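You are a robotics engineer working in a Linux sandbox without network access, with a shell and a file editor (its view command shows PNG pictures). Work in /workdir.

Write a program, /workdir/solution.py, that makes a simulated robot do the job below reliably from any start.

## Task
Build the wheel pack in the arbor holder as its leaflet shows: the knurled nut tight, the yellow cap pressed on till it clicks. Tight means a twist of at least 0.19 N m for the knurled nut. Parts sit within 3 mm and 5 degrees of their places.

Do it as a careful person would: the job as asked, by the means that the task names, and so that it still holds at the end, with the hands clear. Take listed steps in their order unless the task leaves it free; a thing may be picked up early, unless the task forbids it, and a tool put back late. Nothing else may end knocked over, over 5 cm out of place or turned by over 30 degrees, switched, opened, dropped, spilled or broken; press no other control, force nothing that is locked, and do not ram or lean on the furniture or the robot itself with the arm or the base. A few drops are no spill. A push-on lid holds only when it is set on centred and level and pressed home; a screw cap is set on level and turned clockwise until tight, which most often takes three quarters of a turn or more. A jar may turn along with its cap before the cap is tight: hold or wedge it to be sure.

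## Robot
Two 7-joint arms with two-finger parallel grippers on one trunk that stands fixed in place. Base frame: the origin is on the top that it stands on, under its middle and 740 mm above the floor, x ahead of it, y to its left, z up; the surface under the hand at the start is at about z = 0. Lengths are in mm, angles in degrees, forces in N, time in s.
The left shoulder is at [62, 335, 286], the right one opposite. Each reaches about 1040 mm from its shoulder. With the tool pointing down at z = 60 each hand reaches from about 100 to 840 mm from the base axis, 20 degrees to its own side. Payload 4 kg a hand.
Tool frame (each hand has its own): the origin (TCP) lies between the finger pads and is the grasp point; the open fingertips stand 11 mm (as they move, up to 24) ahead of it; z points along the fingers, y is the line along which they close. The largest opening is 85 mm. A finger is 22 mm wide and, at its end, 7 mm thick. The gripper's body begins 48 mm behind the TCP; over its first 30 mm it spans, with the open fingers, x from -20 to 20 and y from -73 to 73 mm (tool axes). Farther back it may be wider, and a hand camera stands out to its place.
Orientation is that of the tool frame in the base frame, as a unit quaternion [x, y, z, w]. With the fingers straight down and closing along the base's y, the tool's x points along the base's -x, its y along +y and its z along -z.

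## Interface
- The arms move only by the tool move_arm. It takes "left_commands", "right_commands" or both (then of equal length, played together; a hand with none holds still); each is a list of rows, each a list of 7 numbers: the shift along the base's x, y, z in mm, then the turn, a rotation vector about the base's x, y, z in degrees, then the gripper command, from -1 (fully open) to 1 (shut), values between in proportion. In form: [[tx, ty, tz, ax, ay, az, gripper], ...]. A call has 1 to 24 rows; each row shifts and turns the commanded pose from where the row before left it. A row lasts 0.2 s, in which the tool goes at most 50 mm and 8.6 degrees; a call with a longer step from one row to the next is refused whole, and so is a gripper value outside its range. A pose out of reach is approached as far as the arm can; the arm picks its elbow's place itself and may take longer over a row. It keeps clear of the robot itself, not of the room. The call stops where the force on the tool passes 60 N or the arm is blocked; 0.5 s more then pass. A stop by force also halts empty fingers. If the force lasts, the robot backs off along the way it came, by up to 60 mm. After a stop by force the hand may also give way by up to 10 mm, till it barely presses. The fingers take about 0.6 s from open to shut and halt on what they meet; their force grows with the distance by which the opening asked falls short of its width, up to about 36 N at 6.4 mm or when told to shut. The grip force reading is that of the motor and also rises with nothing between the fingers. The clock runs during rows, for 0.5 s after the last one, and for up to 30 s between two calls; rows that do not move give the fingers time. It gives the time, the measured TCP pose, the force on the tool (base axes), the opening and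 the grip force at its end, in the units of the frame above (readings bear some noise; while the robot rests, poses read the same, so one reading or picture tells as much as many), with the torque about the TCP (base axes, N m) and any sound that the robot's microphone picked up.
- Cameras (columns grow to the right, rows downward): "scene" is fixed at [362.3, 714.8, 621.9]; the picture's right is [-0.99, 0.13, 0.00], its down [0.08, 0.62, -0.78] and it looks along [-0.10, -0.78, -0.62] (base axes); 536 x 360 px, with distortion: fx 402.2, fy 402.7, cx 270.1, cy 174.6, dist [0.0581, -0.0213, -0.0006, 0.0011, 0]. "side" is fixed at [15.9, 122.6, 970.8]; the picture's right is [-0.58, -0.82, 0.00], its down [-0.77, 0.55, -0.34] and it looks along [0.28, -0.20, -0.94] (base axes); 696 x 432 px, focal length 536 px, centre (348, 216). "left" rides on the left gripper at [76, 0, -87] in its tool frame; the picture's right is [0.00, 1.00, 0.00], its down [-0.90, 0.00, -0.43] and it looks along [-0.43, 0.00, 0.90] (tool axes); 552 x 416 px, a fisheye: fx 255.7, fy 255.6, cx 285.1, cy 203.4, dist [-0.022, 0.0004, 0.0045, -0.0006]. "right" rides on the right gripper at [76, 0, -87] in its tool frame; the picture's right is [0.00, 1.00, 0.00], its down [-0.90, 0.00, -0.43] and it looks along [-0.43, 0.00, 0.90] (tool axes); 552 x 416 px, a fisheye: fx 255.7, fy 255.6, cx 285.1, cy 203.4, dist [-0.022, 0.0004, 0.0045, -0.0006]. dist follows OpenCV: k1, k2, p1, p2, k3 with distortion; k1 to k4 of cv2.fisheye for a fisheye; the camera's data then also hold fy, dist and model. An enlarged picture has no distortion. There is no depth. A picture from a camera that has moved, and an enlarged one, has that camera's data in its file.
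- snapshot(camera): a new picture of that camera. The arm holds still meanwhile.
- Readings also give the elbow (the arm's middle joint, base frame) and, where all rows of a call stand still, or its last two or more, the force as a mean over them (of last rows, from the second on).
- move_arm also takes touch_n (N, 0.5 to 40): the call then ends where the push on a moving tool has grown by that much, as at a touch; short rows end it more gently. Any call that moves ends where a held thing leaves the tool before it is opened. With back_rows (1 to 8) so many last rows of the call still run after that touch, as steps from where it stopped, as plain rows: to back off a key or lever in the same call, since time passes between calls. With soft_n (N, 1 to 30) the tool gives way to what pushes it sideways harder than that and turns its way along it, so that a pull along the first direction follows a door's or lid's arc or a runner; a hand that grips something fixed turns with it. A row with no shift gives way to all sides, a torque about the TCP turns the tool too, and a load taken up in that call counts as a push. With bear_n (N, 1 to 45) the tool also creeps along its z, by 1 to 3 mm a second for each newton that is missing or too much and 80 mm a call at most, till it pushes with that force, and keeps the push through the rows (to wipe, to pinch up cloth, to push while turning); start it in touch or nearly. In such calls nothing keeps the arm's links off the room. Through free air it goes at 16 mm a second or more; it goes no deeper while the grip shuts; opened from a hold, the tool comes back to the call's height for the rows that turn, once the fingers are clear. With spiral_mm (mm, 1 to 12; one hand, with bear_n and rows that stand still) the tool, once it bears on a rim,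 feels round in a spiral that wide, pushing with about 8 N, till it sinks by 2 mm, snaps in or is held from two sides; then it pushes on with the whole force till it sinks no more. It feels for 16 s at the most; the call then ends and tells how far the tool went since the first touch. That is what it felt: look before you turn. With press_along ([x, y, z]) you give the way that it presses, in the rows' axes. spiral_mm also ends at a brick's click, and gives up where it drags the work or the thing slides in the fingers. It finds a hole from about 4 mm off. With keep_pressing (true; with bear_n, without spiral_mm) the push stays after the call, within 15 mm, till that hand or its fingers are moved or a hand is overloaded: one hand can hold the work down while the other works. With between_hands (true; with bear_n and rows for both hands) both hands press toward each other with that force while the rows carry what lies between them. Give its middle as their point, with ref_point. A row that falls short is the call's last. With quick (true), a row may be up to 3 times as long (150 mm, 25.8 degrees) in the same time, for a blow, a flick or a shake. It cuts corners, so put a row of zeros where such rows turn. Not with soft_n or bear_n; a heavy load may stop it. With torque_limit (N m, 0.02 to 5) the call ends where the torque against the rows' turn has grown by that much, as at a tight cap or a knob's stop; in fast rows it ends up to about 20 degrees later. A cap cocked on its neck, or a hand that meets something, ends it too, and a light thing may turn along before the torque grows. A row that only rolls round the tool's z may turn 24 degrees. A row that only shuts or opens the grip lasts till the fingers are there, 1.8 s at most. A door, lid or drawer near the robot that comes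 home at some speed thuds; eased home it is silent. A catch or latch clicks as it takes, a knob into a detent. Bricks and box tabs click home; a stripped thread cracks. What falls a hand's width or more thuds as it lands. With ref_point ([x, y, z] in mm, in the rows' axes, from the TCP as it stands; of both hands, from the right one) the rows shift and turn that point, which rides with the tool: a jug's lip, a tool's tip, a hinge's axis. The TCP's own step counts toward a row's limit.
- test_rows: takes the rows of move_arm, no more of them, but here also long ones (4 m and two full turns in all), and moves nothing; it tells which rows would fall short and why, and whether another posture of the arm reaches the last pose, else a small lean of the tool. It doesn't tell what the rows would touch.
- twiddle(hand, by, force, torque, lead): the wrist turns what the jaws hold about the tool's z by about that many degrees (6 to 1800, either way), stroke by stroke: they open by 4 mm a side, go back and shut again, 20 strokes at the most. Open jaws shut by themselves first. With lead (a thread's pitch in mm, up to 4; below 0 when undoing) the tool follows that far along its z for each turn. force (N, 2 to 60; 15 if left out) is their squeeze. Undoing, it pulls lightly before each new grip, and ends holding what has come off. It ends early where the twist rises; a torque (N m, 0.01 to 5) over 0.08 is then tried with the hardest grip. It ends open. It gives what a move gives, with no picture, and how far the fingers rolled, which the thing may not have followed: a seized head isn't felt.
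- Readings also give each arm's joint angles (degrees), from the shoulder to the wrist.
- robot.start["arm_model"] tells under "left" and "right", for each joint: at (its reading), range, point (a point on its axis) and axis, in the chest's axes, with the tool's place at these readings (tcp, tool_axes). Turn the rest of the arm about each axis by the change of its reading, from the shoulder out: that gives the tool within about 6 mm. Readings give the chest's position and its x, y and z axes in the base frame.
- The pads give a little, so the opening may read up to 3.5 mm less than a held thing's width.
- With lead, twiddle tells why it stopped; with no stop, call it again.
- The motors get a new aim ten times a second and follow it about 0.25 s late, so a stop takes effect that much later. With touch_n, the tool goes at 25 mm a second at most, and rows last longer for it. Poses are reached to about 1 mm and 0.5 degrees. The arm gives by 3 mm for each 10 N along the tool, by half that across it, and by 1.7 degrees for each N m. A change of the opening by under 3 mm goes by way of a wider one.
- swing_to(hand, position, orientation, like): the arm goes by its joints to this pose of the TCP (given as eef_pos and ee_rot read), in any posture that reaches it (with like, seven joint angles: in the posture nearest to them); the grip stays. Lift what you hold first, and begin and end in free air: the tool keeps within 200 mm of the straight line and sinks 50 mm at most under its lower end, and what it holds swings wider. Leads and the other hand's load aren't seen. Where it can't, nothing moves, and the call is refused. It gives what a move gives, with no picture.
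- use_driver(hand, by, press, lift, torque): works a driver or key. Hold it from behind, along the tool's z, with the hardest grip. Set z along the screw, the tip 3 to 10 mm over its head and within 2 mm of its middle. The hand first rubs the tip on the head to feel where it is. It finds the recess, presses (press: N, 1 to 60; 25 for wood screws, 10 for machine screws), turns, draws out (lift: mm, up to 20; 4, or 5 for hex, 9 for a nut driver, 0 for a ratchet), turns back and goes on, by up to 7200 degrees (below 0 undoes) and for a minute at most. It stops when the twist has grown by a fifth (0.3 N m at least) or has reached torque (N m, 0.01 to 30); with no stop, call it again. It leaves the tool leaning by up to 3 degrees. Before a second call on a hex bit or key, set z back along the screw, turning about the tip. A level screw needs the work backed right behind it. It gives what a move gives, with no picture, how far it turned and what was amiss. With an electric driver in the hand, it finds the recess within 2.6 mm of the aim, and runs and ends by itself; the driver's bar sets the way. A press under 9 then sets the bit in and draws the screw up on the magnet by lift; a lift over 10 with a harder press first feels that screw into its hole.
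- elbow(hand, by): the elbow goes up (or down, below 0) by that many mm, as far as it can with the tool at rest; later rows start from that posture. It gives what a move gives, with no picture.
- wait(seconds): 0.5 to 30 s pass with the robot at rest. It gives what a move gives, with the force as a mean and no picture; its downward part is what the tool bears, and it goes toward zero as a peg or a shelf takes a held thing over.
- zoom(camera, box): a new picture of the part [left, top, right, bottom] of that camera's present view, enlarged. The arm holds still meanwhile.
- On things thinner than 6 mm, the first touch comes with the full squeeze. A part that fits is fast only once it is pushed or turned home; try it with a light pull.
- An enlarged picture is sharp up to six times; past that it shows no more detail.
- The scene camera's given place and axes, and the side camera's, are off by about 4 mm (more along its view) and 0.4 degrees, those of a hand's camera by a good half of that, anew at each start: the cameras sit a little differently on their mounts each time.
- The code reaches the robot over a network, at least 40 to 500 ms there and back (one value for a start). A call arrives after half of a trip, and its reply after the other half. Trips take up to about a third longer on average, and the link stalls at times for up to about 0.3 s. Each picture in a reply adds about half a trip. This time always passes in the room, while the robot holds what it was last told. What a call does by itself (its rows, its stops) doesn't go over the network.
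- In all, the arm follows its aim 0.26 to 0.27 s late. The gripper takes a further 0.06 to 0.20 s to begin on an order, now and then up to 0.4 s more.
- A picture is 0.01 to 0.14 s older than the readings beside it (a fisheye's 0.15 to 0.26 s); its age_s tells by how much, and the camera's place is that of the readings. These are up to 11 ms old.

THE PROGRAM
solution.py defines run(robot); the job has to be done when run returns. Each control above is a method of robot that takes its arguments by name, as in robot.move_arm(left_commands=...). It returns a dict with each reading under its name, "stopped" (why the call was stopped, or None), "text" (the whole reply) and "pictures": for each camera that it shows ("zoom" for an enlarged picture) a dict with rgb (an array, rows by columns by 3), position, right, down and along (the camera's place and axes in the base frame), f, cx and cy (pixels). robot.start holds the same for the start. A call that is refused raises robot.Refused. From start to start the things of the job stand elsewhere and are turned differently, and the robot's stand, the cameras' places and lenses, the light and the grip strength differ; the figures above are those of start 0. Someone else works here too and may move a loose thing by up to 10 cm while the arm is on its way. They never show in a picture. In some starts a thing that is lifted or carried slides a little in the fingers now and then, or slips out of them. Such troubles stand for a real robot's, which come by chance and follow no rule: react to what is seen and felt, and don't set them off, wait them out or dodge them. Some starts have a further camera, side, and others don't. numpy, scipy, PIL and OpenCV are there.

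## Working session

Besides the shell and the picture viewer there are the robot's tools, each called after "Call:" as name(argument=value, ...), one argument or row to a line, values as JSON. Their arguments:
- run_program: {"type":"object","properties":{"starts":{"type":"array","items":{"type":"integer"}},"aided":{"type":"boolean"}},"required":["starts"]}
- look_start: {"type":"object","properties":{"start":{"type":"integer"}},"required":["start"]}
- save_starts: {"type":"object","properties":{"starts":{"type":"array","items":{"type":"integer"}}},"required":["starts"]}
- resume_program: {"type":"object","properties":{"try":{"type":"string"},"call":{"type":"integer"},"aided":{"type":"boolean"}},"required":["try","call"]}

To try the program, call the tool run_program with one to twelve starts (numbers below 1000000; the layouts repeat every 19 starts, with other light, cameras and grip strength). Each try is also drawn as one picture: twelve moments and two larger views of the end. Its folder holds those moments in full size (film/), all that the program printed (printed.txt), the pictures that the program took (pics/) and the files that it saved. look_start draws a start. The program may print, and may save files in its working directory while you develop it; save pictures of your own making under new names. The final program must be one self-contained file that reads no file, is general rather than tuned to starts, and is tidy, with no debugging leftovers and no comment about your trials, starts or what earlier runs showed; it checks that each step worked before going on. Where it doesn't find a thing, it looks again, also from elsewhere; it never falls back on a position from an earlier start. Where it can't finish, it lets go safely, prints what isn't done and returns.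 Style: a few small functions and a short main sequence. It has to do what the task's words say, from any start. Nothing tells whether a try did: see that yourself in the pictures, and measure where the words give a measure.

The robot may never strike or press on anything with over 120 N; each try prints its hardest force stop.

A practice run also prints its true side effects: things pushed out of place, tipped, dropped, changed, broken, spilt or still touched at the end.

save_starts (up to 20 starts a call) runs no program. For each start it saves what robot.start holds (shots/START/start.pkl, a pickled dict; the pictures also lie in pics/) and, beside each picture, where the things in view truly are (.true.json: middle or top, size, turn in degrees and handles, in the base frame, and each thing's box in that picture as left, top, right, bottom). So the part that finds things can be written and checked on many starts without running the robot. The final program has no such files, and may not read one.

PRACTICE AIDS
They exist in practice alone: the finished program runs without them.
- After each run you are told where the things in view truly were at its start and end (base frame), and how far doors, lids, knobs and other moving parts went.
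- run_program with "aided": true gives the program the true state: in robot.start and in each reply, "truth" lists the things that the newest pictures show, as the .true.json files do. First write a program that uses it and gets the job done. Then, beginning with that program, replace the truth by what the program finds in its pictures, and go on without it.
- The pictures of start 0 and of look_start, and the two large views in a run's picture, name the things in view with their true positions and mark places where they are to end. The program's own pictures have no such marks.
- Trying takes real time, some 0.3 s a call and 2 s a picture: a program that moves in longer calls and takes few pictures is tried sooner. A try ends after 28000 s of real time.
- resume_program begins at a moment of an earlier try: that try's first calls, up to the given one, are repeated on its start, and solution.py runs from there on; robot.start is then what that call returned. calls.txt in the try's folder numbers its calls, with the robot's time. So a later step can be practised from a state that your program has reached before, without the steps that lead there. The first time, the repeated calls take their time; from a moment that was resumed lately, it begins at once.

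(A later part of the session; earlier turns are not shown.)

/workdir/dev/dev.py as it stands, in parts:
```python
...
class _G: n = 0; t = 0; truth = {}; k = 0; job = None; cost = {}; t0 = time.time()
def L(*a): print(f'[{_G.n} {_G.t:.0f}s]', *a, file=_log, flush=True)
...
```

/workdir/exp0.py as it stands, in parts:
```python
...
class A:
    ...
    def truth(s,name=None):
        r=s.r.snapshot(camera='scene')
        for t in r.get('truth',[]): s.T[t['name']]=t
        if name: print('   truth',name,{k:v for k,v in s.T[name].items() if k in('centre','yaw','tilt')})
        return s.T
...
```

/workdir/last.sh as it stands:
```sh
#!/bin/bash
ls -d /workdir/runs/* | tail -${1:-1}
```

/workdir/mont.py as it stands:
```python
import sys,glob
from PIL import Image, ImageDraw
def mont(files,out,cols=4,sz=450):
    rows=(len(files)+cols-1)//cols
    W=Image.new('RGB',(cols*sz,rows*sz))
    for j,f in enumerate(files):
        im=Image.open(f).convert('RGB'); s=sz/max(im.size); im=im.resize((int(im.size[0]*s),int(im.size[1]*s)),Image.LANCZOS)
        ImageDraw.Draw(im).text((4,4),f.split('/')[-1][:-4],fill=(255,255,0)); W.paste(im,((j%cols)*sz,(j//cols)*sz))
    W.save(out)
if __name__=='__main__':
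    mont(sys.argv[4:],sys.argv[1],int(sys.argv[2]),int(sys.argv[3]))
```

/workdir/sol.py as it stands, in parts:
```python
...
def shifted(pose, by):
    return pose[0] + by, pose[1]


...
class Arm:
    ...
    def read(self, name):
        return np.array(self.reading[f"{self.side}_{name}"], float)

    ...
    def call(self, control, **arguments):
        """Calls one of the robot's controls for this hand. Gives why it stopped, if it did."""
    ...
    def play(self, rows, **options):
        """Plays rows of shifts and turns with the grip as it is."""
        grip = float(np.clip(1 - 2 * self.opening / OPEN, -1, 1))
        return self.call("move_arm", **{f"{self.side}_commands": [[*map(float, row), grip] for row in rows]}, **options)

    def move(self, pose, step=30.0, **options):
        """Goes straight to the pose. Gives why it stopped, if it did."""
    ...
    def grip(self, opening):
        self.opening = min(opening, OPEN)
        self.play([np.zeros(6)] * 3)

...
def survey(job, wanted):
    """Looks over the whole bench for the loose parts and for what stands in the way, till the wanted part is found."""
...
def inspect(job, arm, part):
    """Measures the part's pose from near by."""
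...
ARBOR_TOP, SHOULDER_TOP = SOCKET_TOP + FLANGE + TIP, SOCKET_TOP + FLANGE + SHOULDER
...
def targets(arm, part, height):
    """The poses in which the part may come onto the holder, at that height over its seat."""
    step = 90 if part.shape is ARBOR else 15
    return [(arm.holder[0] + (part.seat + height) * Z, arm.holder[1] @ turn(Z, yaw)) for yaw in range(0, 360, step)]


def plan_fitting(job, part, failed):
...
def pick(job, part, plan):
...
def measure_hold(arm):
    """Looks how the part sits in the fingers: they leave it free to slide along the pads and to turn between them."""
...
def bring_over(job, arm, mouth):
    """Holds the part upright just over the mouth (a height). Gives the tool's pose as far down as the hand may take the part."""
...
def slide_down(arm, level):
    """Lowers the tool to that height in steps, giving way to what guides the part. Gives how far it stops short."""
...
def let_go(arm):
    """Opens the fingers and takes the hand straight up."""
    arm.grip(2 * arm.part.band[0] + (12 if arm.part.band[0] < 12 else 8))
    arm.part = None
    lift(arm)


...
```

Call:
resume_program(
  try="013_start1",
  call=707,
  aided=true,
)

```text
start 1: the program ran to its end; ended at 1403 s after 73 calls; force stops 0; side effects: none; picture: runs/015_start1/film.png
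truly, at the start (base frame, mm): wheel arbor middle [397.0, 258.0, 92.0], turned 50.0 degrees; blue spacer middle [250.0, 56.0, 8.0], turned 150.0 degrees; wide grinding wheel middle [158.0, -177.0, 30.0], turned -108.0 degrees; black spacer middle [201.0, 160.0, 12.0], turned -104.0 degrees; narrow grinding wheel middle [255.0, -135.0, 28.0], turned -108.0 degrees; red spacer middle [488.0, 88.0, 21.0], turned -127.0 degrees; cup grinding wheel middle [312.0, -222.0, 38.0], turned -108.0 degrees; brass bush middle [442.0, -47.0, 14.0], turned 118.0 degrees; knurled nut middle [477.0, 9.0, 8.0], turned -91.0 degrees; thread cap middle [139.0, -95.0, 21.0], turned -133.0 degrees; spacer board middle [365.0, 155.0, 13.0], turned -90.0 degrees; wheel carton middle [674.0, 167.0, 440.0], turned -86.0 degrees; wheel pack leaflet middle [626.0, -21.0, 133.0], turned -90.0 degrees; wheel carton middle [678.0, 35.0, 440.0], turned -94.0 degrees; long hose middle [440.0, 365.0, 51.0], turned -90.0 degrees; medium hose middle [380.0, 365.0, 42.0], turned -90.0 degrees
truly, at the end (base frame, mm): wheel arbor middle [365.0, -10.0, 114.0], turned 0.0 degrees; wide grinding wheel middle [365.0, -10.0, 85.0], turned 119.0 degrees; black spacer middle [365.0, -10.0, 103.0], turned 139.0 degrees; narrow grinding wheel middle [365.0, -10.0, 119.0], turned -76.0 degrees; red spacer middle [365.0, -11.0, 132.0], turned 83.0 degrees; cup grinding wheel middle [365.0, -11.0, 155.0], turned -94.0 degrees; brass bush middle [365.0, -11.0, 161.0], turned -166.0 degrees; knurled nut middle [365.0, -10.0, 194.0], turned 131.0 degrees; thread cap middle [201.0, -214.0, 22.0], turned -114.0 degrees; wheel board middle [245.0, -169.0, 15.0], turned -108.0 degrees; spacer board middle [365.0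, 155.0, 13.0], turned -90.0 degrees
ENDED Failed('the yellow cap slipped out')
calls 780 sim 1403s real 175s mem 195
```

```bash
cd /workdir && f=$(./last.sh)/log.txt; grep -a 'inspect\|plan\|hold\|picked' $f | cut -c1-200; awk '/over; low/{p=1} /inspect/{p=0} p' $f | cut -c1-420
```

```text
[708 1242s] plan right cost 0.3 lean -0 tcp [ 0.   0.  19.4] open 46 z [  -0.   -0. -100.] x [87. 50. -0.] 0.1s
[716 1265s] inspect knurled nut 0.71 [479.5   8.1   8.1] tilt 0.9 yaw 0.5 TRUE [480.0, 8.0, 8.0] 0 88.0
[716 1265s] plan right cost 0.3 lean -0 tcp [ 0.   0.  19.4] open 46 z [   1.   -1. -100.] x [ 87. -49.   2.] 0.1s
[730 1295s] picked hover score 0.72 shift [-0.5  0.4 -0. ]
[732 1297s] hold [-0.1  0.4 19.4] axis [  -0.1    0.  -100. ] score 0.60 change 0.9
[738 1306s] hold [ 0.1 -0.4 19.5] axis [   0.9   -0.  -100. ] score 0.64 change 1.0
[745 1337s]     r twidd  {'by': 1800, 'lead': 1.75, 'force': 15, 'torque': 0.3} [366.6, -10.0, 229.4] F [-0.3, 0.2, -0.4] M [-0.01, 0.01, 0.0] w 0.0  STOP the jaws are shut, and hold nothing ['fingers
[747 1340s]     r twidd  {'by': 1800, 'lead': 1.75, 'force': 15, 'torque': 0.3} [366.6, -10.0, 229.4] F [0.4, 0.0, 1.2] M [0.0, -0.01, 0.01] w 0.0  STOP the jaws are shut, and hold nothing ['fingers r
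[749 1342s]     r twidd  {'by': 1800, 'lead': 1.75, 'force': 15, 'torque': 0.3} [366.6, -10.0, 229.4] F [-0.6, -0.8, 0.4] M [-0.01, 0.0, -0.02] w 0.0  STOP the jaws are shut, and hold nothing ['finger
[751 1344s]     r twidd  {'by': 1800, 'lead': 1.75, 'force': 15, 'torque': 0.3} [366.6, -10.0, 229.4] F [-0.7, -0.2, 0.7] M [0.01, -0.01, -0.01] w 0.0  STOP the jaws are shut, and hold nothing ['finge
[753 1346s]     r twidd  {'by': 1800, 'lead': 1.75, 'force': 15, 'torque': 0.3} [366.6, -10.0, 229.4] F [0.0, 0.3, -0.3] M [0.0, -0.01, -0.01] w 0.0  STOP the jaws are shut, and hold nothing ['fingers
[756 1350s] plan left cost 1.8 lean -0 tcp [ 0.   0.  20.5] open 31.0 z [  -7.    2. -100.] x [-98.  17.   7.] 0.6s
[765 1369s] inspect yellow cap 0.75 [139.8 -94.2  21.1] tilt 1.2 yaw 0.1 TRUE [139.0, -95.0, 21.0] 0 47.0
[765 1369s] plan left cost 1.2 lean -0 tcp [ 0.   0.  20.5] open 31.0 z [  -1.    2. -100.] x [ 34. -94.  -2.] 0.5s
[780 1403s] picked hover score 0.77 shift [-0.2 -0.4  0. ]
[780 1403s] measure_hold FAILED the yellow cap slipped out
[740 1308s] over; low [365.  -10.5 202.5] part at [365. -10. 183.]
[741 1312s]     r move_ 15x[  0.   0. -14.   0.   0.   0.]  [364.9, -10.0, 224.6] F [0.2, -0.2, -1.5] M [-0.01, -0.01, 0.03] w 34.1   
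[742 1312s] TRUTH knurled nut ([366.0, -9.0, 205.0], -18.0, 0, [197.0, 213.0])
[743 1335s]     r twidd  {'by': 360, 'lead': 1.75, 'force': 15} [366.6, -10.0, 229.4] F [-0.2, 0.3, 0.3] M [-0.02, 0.0, 0.0] w 0.0  STOP the grip shut on nothing ['fingers rolled: 210.0', 'strokes: 2', 'stopped: the grip shut on nothing']
[744 1335s] TRUTH knurled nut ([365.0, -10.0, 194.0], 131.0, 0, [186.0, 202.0])
[745 1337s]     r twidd  {'by': 1800, 'lead': 1.75, 'force': 15, 'torque': 0.3} [366.6, -10.0, 229.4] F [-0.3, 0.2, -0.4] M [-0.01, 0.01, 0.0] w 0.0  STOP the jaws are shut, and hold nothing ['fingers rolled: 0.0', 'strokes: 0', 'stopped: the jaws are shut, and hold nothing']
[746 1337s] TRUTH knurled nut ([365.0, -10.0, 194.0], 131.0, 0, [186.0, 202.0])
[747 1340s]     r twidd  {'by': 1800, 'lead': 1.75, 'force': 15, 'torque': 0.3} [366.6, -10.0, 229.4] F [0.4, 0.0, 1.2] M [0.0, -0.01, 0.01] w 0.0  STOP the jaws are shut, and hold nothing ['fingers rolled: 0.0', 'strokes: 0', 'stopped: the jaws are shut, and hold nothing']
[748 1340s] TRUTH knurled nut ([365.0, -10.0, 194.0], 131.0, 0, [186.0, 202.0])
[749 1342s]     r twidd  {'by': 1800, 'lead': 1.75, 'force': 15, 'torque': 0.3} [366.6, -10.0, 229.4] F [-0.6, -0.8, 0.4] M [-0.01, 0.0, -0.02] w 0.0  STOP the jaws are shut, and hold nothing ['fingers rolled: 0.0', 'strokes: 0', 'stopped: the jaws are shut, and hold nothing']
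[750 1342s] TRUTH knurled nut ([365.0, -10.0, 194.0], 131.0, 0, [186.0, 202.0])
[751 1344s]     r twidd  {'by': 1800, 'lead': 1.75, 'force': 15, 'torque': 0.3} [366.6, -10.0, 229.4] F [-0.7, -0.2, 0.7] M [0.01, -0.01, -0.01] w 0.0  STOP the jaws are shut, and hold nothing ['fingers rolled: 0.0', 'strokes: 0', 'stopped: the jaws are shut, and hold nothing']
[752 1344s] TRUTH knurled nut ([365.0, -10.0, 194.0], 131.0, 0, [186.0, 202.0])
[753 1346s]     r twidd  {'by': 1800, 'lead': 1.75, 'force': 15, 'torque': 0.3} [366.6, -10.0, 229.4] F [0.0, 0.3, -0.3] M [0.0, -0.01, -0.01] w 0.0  STOP the jaws are shut, and hold nothing ['fingers rolled: 0.0', 'strokes: 0', 'stopped: the jaws are shut, and hold nothing']
[754 1346s] TRUTH knurled nut ([365.0, -10.0, 194.0], 131.0, 0, [186.0, 202.0])
[755 1348s]     r move_ 3x[0. 0. 0. 0. 0. 0.]  [366.6, -10.3, 229.1] F [-0.6, 0.8, 0.2] M [0.0, 0.01, 0.01] w 42.0   
[756 1350s]     r move_ 3x[ 0.  0. 34.  0.  0.  0.]  [365.5, -10.0, 264.2] F [-0.3, 0.3, 0.4] M [-0.01, -0.01, 0.02] w 42.0   
[756 1350s] plan left cost 1.8 lean -0 tcp [ 0.   0.  20.5] open 31.0 z [  -7.    2. -100.] x [-98.  17.   7.] 0.6s
[757 1352s]     l move_ 3x[0. 0. 0. 0. 0. 0.]  [430.1, 329.7, 870.0] F [-0.1, -0.8, -0.7] M [-0.01, 0.0, 0.01] w 82.8   
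[758 1355s]     r swing   [431.0, -330.3, 869.5] F [1.3, 0.1, 0.2] M [0.02, -0.03, 0.04] w 42.0 [  1 -15   1  50   0  70   0]  
[759 1358s]     l swing   [481.3, -0.6, 566.0] F [-0.5, 0.5, -0.1] M [-0.02, -0.02, 0.0] w 82.8 [36 10 -2 57  0 79 -8]  
[760 1360s]     l swing   [181.9, -170.5, 273.7] F [-0.1, 0.0, -1.0] M [0.01, 0.0, 0.0] w 82.8 [ 74  36  -1  63  -1  89 -15]  
[763 1368s]     l swing   [182.4, -18.9, 274.6] F [-0.2, 0.7, 0.7] M [0.0, -0.02, -0.02] w 82.8 [  67    7    3  106   -8   63 -122]  
```

```bash
cd /workdir && f=$(./last.sh)/log.txt; sed -n '/^\[772 /,$p' $f | cut -c1-260; python3 mont.py /tmp/a.png 5 360 $(./last.sh)/fit_*.jpg
```

```text
(no output)
```

View /tmp/a.png

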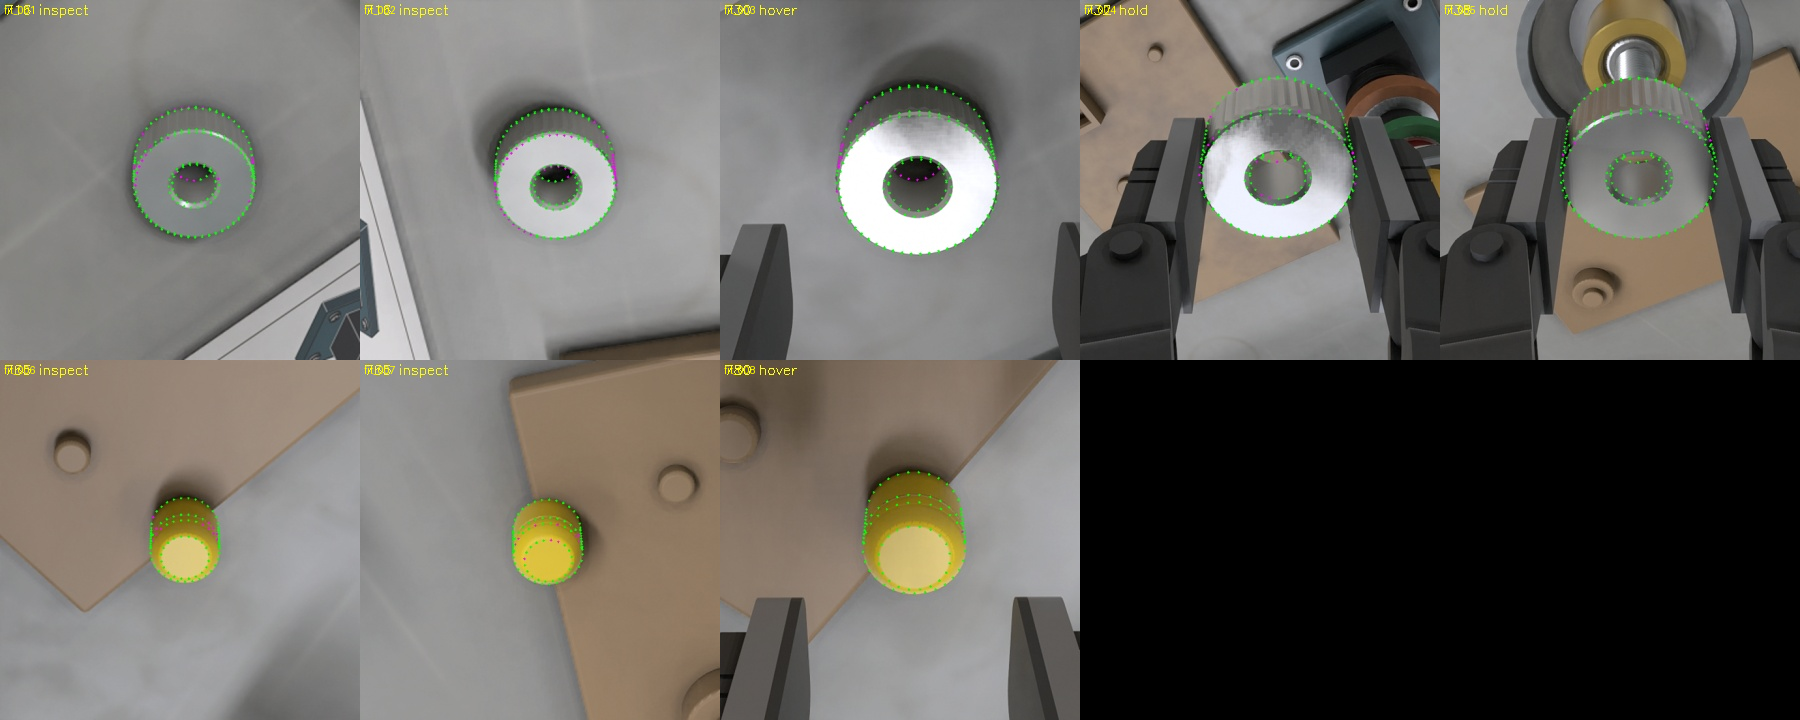

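```bash
cd /workdir && f=$(./last.sh)/log.txt; tail -12 $f | cut -c1-300; grep -h "STOP" runs/013_start1/log.txt | cut -c1-200; grep -h heard runs/013_start1/log.txt | cut -c1-200
```

```text
[773 1391s]     l move_ 7x[ -0.   -0.9 -15.    0.    0.4  -0.1]  [140.1, -94.4, 67.2] F [-0.1, -0.1, -0.4] M [0.0, -0.02, -0.02] w 30.9   
[774 1392s]     l move_ 1x[-0.1 -1.1 -0.7 -0.1  0.  -0.1]  [140.1, -94.5, 67.5] F [0.6, 0.1, -0.1] M [-0.02, -0.01, 0.0] w 30.9   
[775 1393s]     l move_ 1x[-0.1 -1.  -1.   0.1 -0.1 -0.1]  [139.9, -95.7, 66.5] F [-0.5, -0.7, -0.3] M [-0.01, 0.02, 0.04] w 30.9   
[776 1395s]     l move_ 6x[ -0.    0.5 -13.    0.1  -0.1   0.4]  [139.9, -94.8, 52.9] F [-0.2, -0.3, -0.4] M [0.01, -0.01, 0.01] w 30.9   
[777 1396s]     l move_ 5x[ -0.1  -0.2 -11.4  -0.1  -0.1  -0.1]  [140.8, -95.0, 41.2] F [-0.1, -0.5, 0.1] M [0.02, 0.0, 0.01] w 30.9   
[778 1398s]     l move_ 3x[0. 0. 0. 0. 0. 0.]  [140.8, -95.0, 41.2] F [-0.3, 0.2, 0.2] M [-0.01, -0.06, -0.01] w 19.1   
[779 1400s]     l move_ 6x[ 0.  0. 20.  0.  0.  0.]  [140.1, -95.3, 60.9] F [-0.2, 0.0, -0.4] M [0.01, -0.01, -0.01] w 19.1   
[780 1403s]     l move_ 14x[  0.    0.  208.4   0.    0.    0. ]  [139.3, -96.3, 234.6] F [-0.4, -1.4, 2.1] M [0.01, 0.0, 0.0] w 0.0  STOP stopped in row 13 (left hand): the held thing left the tool; the commanded pose is now the ['heard: thud']
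[780 1403s] picked hover score 0.77 shift [-0.2 -0.4  0. ]
[780 1403s] measure_hold FAILED the yellow cap slipped out
[780 1403s] bring_over FAILED the yellow cap slipped out
[780 1403s] {'move_arm': [34, 49.0], 'swing_to': [10, 29.099999999999998], 'wait': [8, 5.799999999999999], 'zoom': [8, 8.8], 'snapshot': [7, 8.2], 'twiddle': [6, 70.7]} 3.489228143
```

```bash
cd /workdir && cat > dev/exp.py <<'E'
def tr(arm, name):
    r = arm.robot.snapshot(camera='scene'); T = _G.truth.get(name); L('TRUTH', name, T and (T['centre'], T['yaw'], T['tilt'], T['foot_top_z']))
def get(job, part):
    for k in range(3):
        try:
            if part.pose is None: survey(job, part)
            plan = plan_fitting(job, part, []); inspect(job, plan.arm, part); plan = plan_fitting(job, part, []); pick(job, part, plan)
            return plan.arm, bring_over(job, plan.arm, ARBOR_TOP)
        except Failed:
            for a in job.arms: a.part = None
def experiment(job):
    arm = job.arms[0]; nut = 'knurled nut'; arm.part = None; arm.move(shifted(arm.pose, 50 * Z)); job.parts[8].pose = (np.array([480, 8, 8.]), np.eye(3))
    arm, low = get(job, job.parts[8])
    slide_down(arm, low[0][2]); tr(arm, nut)
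    arm.call('twiddle', by=360, lead=1.75, force=15); tr(arm, nut)
    for k in range(3):
        s = arm.call('twiddle', by=1800, lead=1.75, force=15, torque=0.3); tr(arm, nut)
        if s: break
    arm.grip(0); arm.play([[0, 0, 0, 0, 0, -2]] * 15, torque_limit=0.3); tr(arm, nut)
    let_go(arm); job.parts[8].pose = targets(arm, job.parts[8], 0)[0]; job.parts[8].fitted = True
    arm, low = get(job, job.parts[9]); cap = 'thread cap'
    for k in range(12):
        arm.move(shifted(arm.pose, -3 * Z), step=1, touch_n=20); tr(arm, cap)
        if arm.read('force')[2] > 35: break
    measure_hold(arm); let_go(arm); tr(arm, cap)
E
```

```text
(no output)
```

Call:
resume_program(
  try="013_start1",
  call=707,
  aided=true,
)

```text
start 1: the program ran to its end; ended at 1609 s after 119 calls; force stops 0; side effects: none; picture: runs/016_start1/film.png
truly, at the start (base frame, mm): wheel arbor middle [397.0, 258.0, 92.0], turned 50.0 degrees; blue spacer middle [250.0, 56.0, 8.0], turned 150.0 degrees; wide grinding wheel middle [158.0, -177.0, 30.0], turned -108.0 degrees; black spacer middle [201.0, 160.0, 12.0], turned -104.0 degrees; narrow grinding wheel middle [255.0, -135.0, 28.0], turned -108.0 degrees; red spacer middle [488.0, 88.0, 21.0], turned -127.0 degrees; cup grinding wheel middle [312.0, -222.0, 38.0], turned -108.0 degrees; brass bush middle [442.0, -47.0, 14.0], turned 118.0 degrees; knurled nut middle [477.0, 9.0, 8.0], turned -91.0 degrees; thread cap middle [139.0, -95.0, 21.0], turned -133.0 degrees; spacer board middle [365.0, 155.0, 13.0], turned -90.0 degrees; wheel carton middle [674.0, 167.0, 440.0], turned -86.0 degrees; wheel pack leaflet middle [626.0, -21.0, 133.0], turned -90.0 degrees; wheel carton middle [678.0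, 35.0, 440.0], turned -94.0 degrees; long hose middle [440.0, 365.0, 51.0], turned -90.0 degrees; medium hose middle [380.0, 365.0, 42.0], turned -90.0 degrees
truly, at the end (base frame, mm): wheel arbor middle [365.0, -10.0, 114.0], turned -2.0 degrees; wide grinding wheel middle [365.0, -10.0, 85.0], turned 118.0 degrees; black spacer middle [365.0, -10.0, 103.0], turned 138.0 degrees; narrow grinding wheel middle [365.0, -10.0, 119.0], turned -78.0 degrees; red spacer middle [365.0, -10.0, 132.0], turned 81.0 degrees; cup grinding wheel middle [365.0, -10.0, 155.0], turned -96.0 degrees; brass bush middle [365.0, -10.0, 161.0], turned -168.0 degrees; knurled nut middle [365.0, -10.0, 184.0], turned -4.0 degrees; thread cap middle [365.0, -10.0, 204.0], turned -123.0 degrees; spacer board middle [365.0, 155.0, 13.0], turned -90.0 degrees; wheel pack leaflet middle [626.0, -21.0, 133.0], turned -90.0 degrees; wheel board middle [245.0, -169.0, 15.0], turned -108.0 degrees; wheel carton middle [678.0, 35.0, 440.0], turned -94.0 degrees; wheel carton middle [674.0, 167.0, 440.0], turned -86.0 degrees; medium hose middle [380.0, 365.0, 42.0], turned -90.0 degrees; long hose middle [440.0, 365.0, 51.0], turned -90.0 degrees
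calls 826 sim 1609s real 594s mem 195
```

```bash
cd /workdir && f=$(./last.sh)/log.txt; grep -a 'inspect\|plan\|hold \|picked\|FAIL\|find' $f | cut -c1-200; awk '/over; low/{p=1} /plan/{p=0} p' $f | cut -c1-520
```

```text
[708 1242s] plan right cost 0.3 lean -0 tcp [ 0.   0.  19.4] open 46 z [  -0.   -0. -100.] x [87. 50. -0.] 0.1s
[716 1265s] inspect knurled nut 0.72 [479.4   8.3   7.9] tilt 0.7 yaw 0.6 TRUE [480.0, 8.0, 8.0] 0 88.0
[716 1265s] plan right cost 0.3 lean -0 tcp [ 0.   0.  19.4] open 46 z [   1.   -1. -100.] x [ 77. -63.   1.] 0.1s
[732 1297s] picked hover score 0.70 shift [-0.5  0.2  0. ]
[734 1298s] hold [ 0.9  0.3 20.3] axis [   1.2   -0.  -100. ] score 0.55 change 1.4
[741 1309s] hold [ 1.4  0.  19.9] axis [   0.5    0.  -100. ] score 0.62 change 0.7
[764 1518s] plan left cost 1.8 lean -0 tcp [ 0.   0.  20.5] open 31.0 z [  -7.    2. -100.] x [-98.  17.   7.] 0.6s
[774 1542s] inspect yellow cap 0.75 [139.8 -94.2  20.5] tilt 1.2 yaw 0.1 TRUE [139.0, -95.0, 21.0] 0 47.0
[774 1542s] plan left cost 1.2 lean -0 tcp [ 0.   0.  20.5] open 31.0 z [  -1.    2. -100.] x [ 34. -94.  -2.] 0.3s
[788 1574s] picked hover score 0.76 shift [-0.2  0.1 -0. ]
[790 1576s] hold [-0.6 -0.2 21.7] axis [  -0.3   -0.  -100. ] score 0.56 change 1.1
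[796 1583s] hold [-0.7 -0.5 21.7] axis [  -0.7    0.  -100. ] score 0.60 change 0.4
[823 1605s] hold [-7.5  0.3 22.4] axis [ 16.1   0.  -98.7] score 0.36 change 9.8
[742 1310s] over; low [364.  -11.1 202.9] part at [365. -10. 183.]
[743 1311s]     r move_ 4x[  0.   0. -12.   0.   0.   0.]  [363.5, -11.5, 225.4] F [-1.0, 1.0, -1.1] M [0.04, -0.01, -0.05] w 33.6   
[744 1313s]     r move_ 4x[ -0.2   0.2 -12.    0.    0.    0. ]  [363.9, -10.8, 214.3] F [-1.0, -1.7, 0.1] M [-0.04, -0.09, -0.01] w 33.6   
[745 1314s]     r move_ 4x[  0.    0.  -11.4   0.    0.    0. ]  [363.9, -10.9, 214.3] F [-0.9, -0.5, -0.7] M [-0.03, -0.03, -0.02] w 33.6  STOP stopped in row 3 (right hand): the force on the tool changed by as much as was asked; the  
[746 1315s]     r move_ 4x[  0.    0.  -11.4   0.    0.    0. ]  [363.9, -10.9, 214.3] F [-1.2, -0.2, -0.4] M [-0.01, -0.02, -0.03] w 33.6  STOP stopped in row 3 (right hand): the force on the tool changed by as much as was asked; the  
[747 1316s]     r move_ 4x[  0.    0.  -11.4   0.    0.    0. ]  [363.9, -10.8, 214.3] F [-0.4, -1.9, -0.4] M [0.0, 0.04, -0.01] w 33.6  STOP stopped in row 3 (right hand): the force on the tool changed by as much as was asked; the  
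[748 1318s]     r move_ 4x[  0.    0.  -11.4   0.    0.    0. ]  [363.9, -10.8, 214.3] F [-1.2, 0.2, -0.1] M [0.0, 0.06, -0.01] w 33.6  STOP stopped in row 3 (right hand): the force on the tool changed by as much as was asked; the  
[749 1319s]     r move_ 4x[  0.    0.  -11.4   0.    0.    0. ]  [363.9, -10.8, 214.3] F [0.1, -1.0, -0.3] M [0.03, 0.03, -0.05] w 33.6  STOP stopped in row 3 (right hand): the force on the tool changed by as much as was asked; the  
[750 1320s]     r move_ 4x[  0.    0.  -11.4   0.    0.    0. ]  [363.9, -10.8, 214.3] F [-0.8, 0.1, 0.5] M [0.06, 0.05, -0.04] w 33.6  STOP stopped in row 3 (right hand): the force on the tool changed by as much as was asked; the  
[750 1320s] slid, short 11.4
[751 1320s] TRUTH knurled nut ([365.0, -10.0, 194.0], -2.0, 0, [186.0, 202.0])
[752 1344s]     r twidd  {'by': 360, 'lead': 1.75, 'force': 15} [365.4, -9.6, 212.6] F [0.4, -0.3, -0.3] M [0.0, -0.01, 0.0] w 50.6   ['fingers rolled: 360.0', 'strokes: 3']
[753 1344s] TRUTH knurled nut ([365.0, -10.0, 193.0], -2.0, 0, [185.0, 201.0])
[754 1408s]     r twidd  {'by': 1800, 'lead': 1.75, 'force': 15, 'torque': 0.3} [364.5, -9.9, 209.3] F [-0.4, 0.6, -0.1] M [0.01, 0.03, 0.01] w 50.4   ['fingers rolled: 760.0', 'strokes: 5']
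[755 1408s] TRUTH knurled nut ([365.0, -10.0, 189.0], -37.0, 0, [181.0, 197.0])
[756 1471s]     r twidd  {'by': 1800, 'lead': 1.75, 'force': 15, 'torque': 0.3} [365.1, -9.9, 206.2] F [-0.5, 0.5, -0.1] M [-0.01, -0.01, -0.01] w 50.4   ['fingers rolled: 720.0', 'strokes: 5']
[757 1471s] TRUTH knurled nut ([365.0, -10.0, 185.0], -35.0, 0, [177.0, 193.0])
[758 1512s]     r twidd  {'by': 1800, 'lead': 1.75, 'force': 15, 'torque': 0.3} [364.8, -10.5, 204.5] F [0.0, 0.2, 0.1] M [0.01, -0.02, -0.01] w 48.9  STOP the twist at the wrist rose to the torque asked for ['fingers rolled: 321.0', 'strokes: 4', 'stopped: the twist at the wrist rose to the torque asked for']
[759 1512s] TRUTH knurled nut ([365.0, -10.0, 184.0], -4.0, 0, [176.0, 192.0])
[760 1514s]     r move_ 3x[0. 0. 0. 0. 0. 0.]  [364.9, -10.4, 204.5] F [0.9, 0.4, -0.9] M [-0.02, 0.04, 0.03] w 32.9   
[761 1515s]     r move_ 15x[  0.   0.   0.   0.   0. -30.] {'torque_limit': 0.3} [364.9, -10.0, 204.5] F [0.6, 1.1, -0.3] M [-0.01, 0.0, -0.04] w 33.4  STOP stopped in row 3 (right hand): the torque grew by the amount asked; the commanded pose is  
[762 1515s] TRUTH knurled nut ([365.0, -10.0, 184.0], -4.0, 0, [176.0, 192.0])
[763 1517s]     r move_ 3x[0. 0. 0. 0. 0. 0.]  [364.9, -10.0, 204.5] F [-0.9, 0.2, 0.0] M [0.04, 0.0, -0.02] w 42.5   
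[764 1518s]     r move_ 4x[ 0.   0.  58.2  0.   0.   0. ]  [363.2, -11.6, 262.5] F [-0.6, -0.6, 0.0] M [0.0, 0.03, 0.0] w 42.5   
[797 1584s] over; low [365.7 -10.3 223.7] part at [365.7  -9.3 202. ]
[798 1586s]     l move_ 4x[ 0.  0. -3.  0.  0.  0.]  [365.1, -9.2, 237.6] F [0.1, -0.2, 0.6] M [-0.03, 0.03, 0.01] w 18.9   
[799 1586s] TRUTH thread cap ([365.0, -10.0, 218.0], -118.0, 1, [209.0, 227.0])
[800 1587s]     l move_ 4x[ 0.  0. -3.  0.  0.  0.]  [365.7, -9.5, 235.0] F [-0.1, 0.1, -0.2] M [-0.01, 0.01, 0.0] w 18.9   
[801 1587s] TRUTH thread cap ([366.0, -10.0, 215.0], -118.0, 1, [206.0, 224.0])
[802 1589s]     l move_ 4x[ 0.  0. -3.  0.  0.  0.]  [365.2, -8.9, 232.0] F [-0.4, 0.4, 0.2] M [0.0, -0.02, 0.01] w 18.9   
[803 1589s] TRUTH thread cap ([366.0, -9.0, 212.0], -118.0, 1, [203.0, 221.0])
[804 1591s]     l move_ 4x[ 0.  0. -3.  0.  0.  0.]  [365.2, -9.1, 228.6] F [0.6, 0.4, 0.8] M [-0.04, -0.02, 0.01] w 18.9   
[805 1591s] TRUTH thread cap ([366.0, -10.0, 209.0], -118.0, 1, [200.0, 218.0])
[806 1592s]     l move_ 4x[ 0.  0. -3.  0.  0.  0.]  [365.1, -9.5, 225.2] F [-0.6, -0.4, 0.0] M [-0.02, 0.03, 0.01] w 18.9   
[807 1592s] TRUTH thread cap ([365.0, -10.0, 205.0], -118.0, 1, [196.0, 214.0])
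[808 1594s]     l move_ 4x[ 0.  0. -3.  0.  0.  0.]  [365.4, -9.8, 224.8] F [-2.0, 2.7, 6.7] M [0.04, 0.06, 0.01] w 18.9   
[809 1594s] TRUTH thread cap ([366.0, -10.0, 205.0], -118.0, 1, [196.0, 214.0])
[810 1596s]     l move_ 4x[ 0.  0. -3.  0.  0.  0.]  [364.6, -9.5, 223.7] F [-2.5, 0.8, 8.6] M [0.0, 0.13, 0.03] w 18.9   ['heard: snap']
[811 1596s] TRUTH thread cap ([365.0, -10.0, 204.0], -118.0, 0, [195.0, 213.0])
[812 1597s]     l move_ 4x[ 0.  0. -3.  0.  0.  0.]  [364.7, -9.5, 223.8] F [-3.5, 3.5, 14.9] M [0.12, 0.09, 0.05] w 18.9   
[813 1597s] TRUTH thread cap ([365.0, -10.0, 204.0], -119.0, 0, [195.0, 213.0])
[814 1599s]     l move_ 4x[ 0.  0. -3.  0.  0.  0.]  [364.8, -9.5, 223.8] F [-5.5, 2.2, 19.5] M [0.07, 0.09, 0.04] w 18.9   
[815 1599s] TRUTH thread cap ([365.0, -10.0, 204.0], -119.0, 0, [195.0, 213.0])
[816 1600s]     l move_ 4x[ 0.  0. -3.  0.  0.  0.]  [365.6, -10.0, 223.3] F [-6.2, 3.5, 27.6] M [0.01, 0.06, 0.04] w 18.9   
[817 1600s] TRUTH thread cap ([366.0, -11.0, 204.0], -120.0, 0, [195.0, 213.0])
[818 1602s]     l move_ 4x[ 0.  0. -3.  0.  0.  0.]  [365.7, -10.5, 221.8] F [-4.8, 4.5, 27.3] M [0.07, 0.1, 0.04] w 18.9   
[819 1602s] TRUTH thread cap ([366.0, -11.0, 204.0], -120.0, 1, [195.0, 213.0])
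[820 1604s]     l move_ 4x[ 0.  0. -3.  0.  0.  0.]  [365.8, -10.7, 217.6] F [-4.6, 2.6, 26.6] M [0.03, 0.1, 0.03] w 18.9   
[821 1604s] TRUTH thread cap ([366.0, -10.0, 204.0], -123.0, 0, [195.0, 213.0])
[823 1605s] hold [-7.5  0.3 22.4] axis [ 16.1   0.  -98.7] score 0.36 change 9.8
[824 1607s]     l move_ 3x[0. 0. 0. 0. 0. 0.]  [365.6, -10.5, 217.2] F [0.5, 0.1, 0.0] M [0.02, 0.01, 0.0] w 31.6   
[825 1609s]     l move_ 4x[ 0.   0.  46.6  0.   0.   0. ]  [365.9, -7.7, 248.8] F [0.7, -0.3, 0.9] M [-0.03, -0.01, 0.02] w 31.6   
[826 1609s] TRUTH thread cap ([365.0, -10.0, 204.0], -123.0, 0, [195.0, 213.0])
[826 1609s] {'move_arm': [62, 146.60000000000002], 'swing_to': [12, 45.49999999999999], 'wait': [11, 13.400000000000002], 'zoom': [11, 13.8], 'snapshot': [19, 22.099999999999998], 'twiddle': [4, 349.4]} 3.873247523
```

```bash
cd /workdir
ls runs/013_start1/pics | sed -n 1,200p | awk 'NR>=55 && NR<=80' | tr '\n' ' '; python3 mont.py /tmp/a.png 5 360 runs/013_start1/fit_00*.jpg runs/013_start1/fit_01[0-5].jpg
```

```text
229_zoom.json 229_zoom.png 234_zoom.json 234_zoom.png 237_zoom.json 237_zoom.png 246_zoom.json 246_zoom.png 264_zoom.json 264_zoom.png 273_zoom.json 273_zoom.png 303_zoom.json 303_zoom.png 308_zoom.json 308_zoom.png 312_zoom.json 312_zoom.png 316_zoom.json 316_zoom.png 324_zoom.json 324_zoom.png 341_zoom.json 341_zoom.png 353_zoom.json 353_zoom.png 
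```

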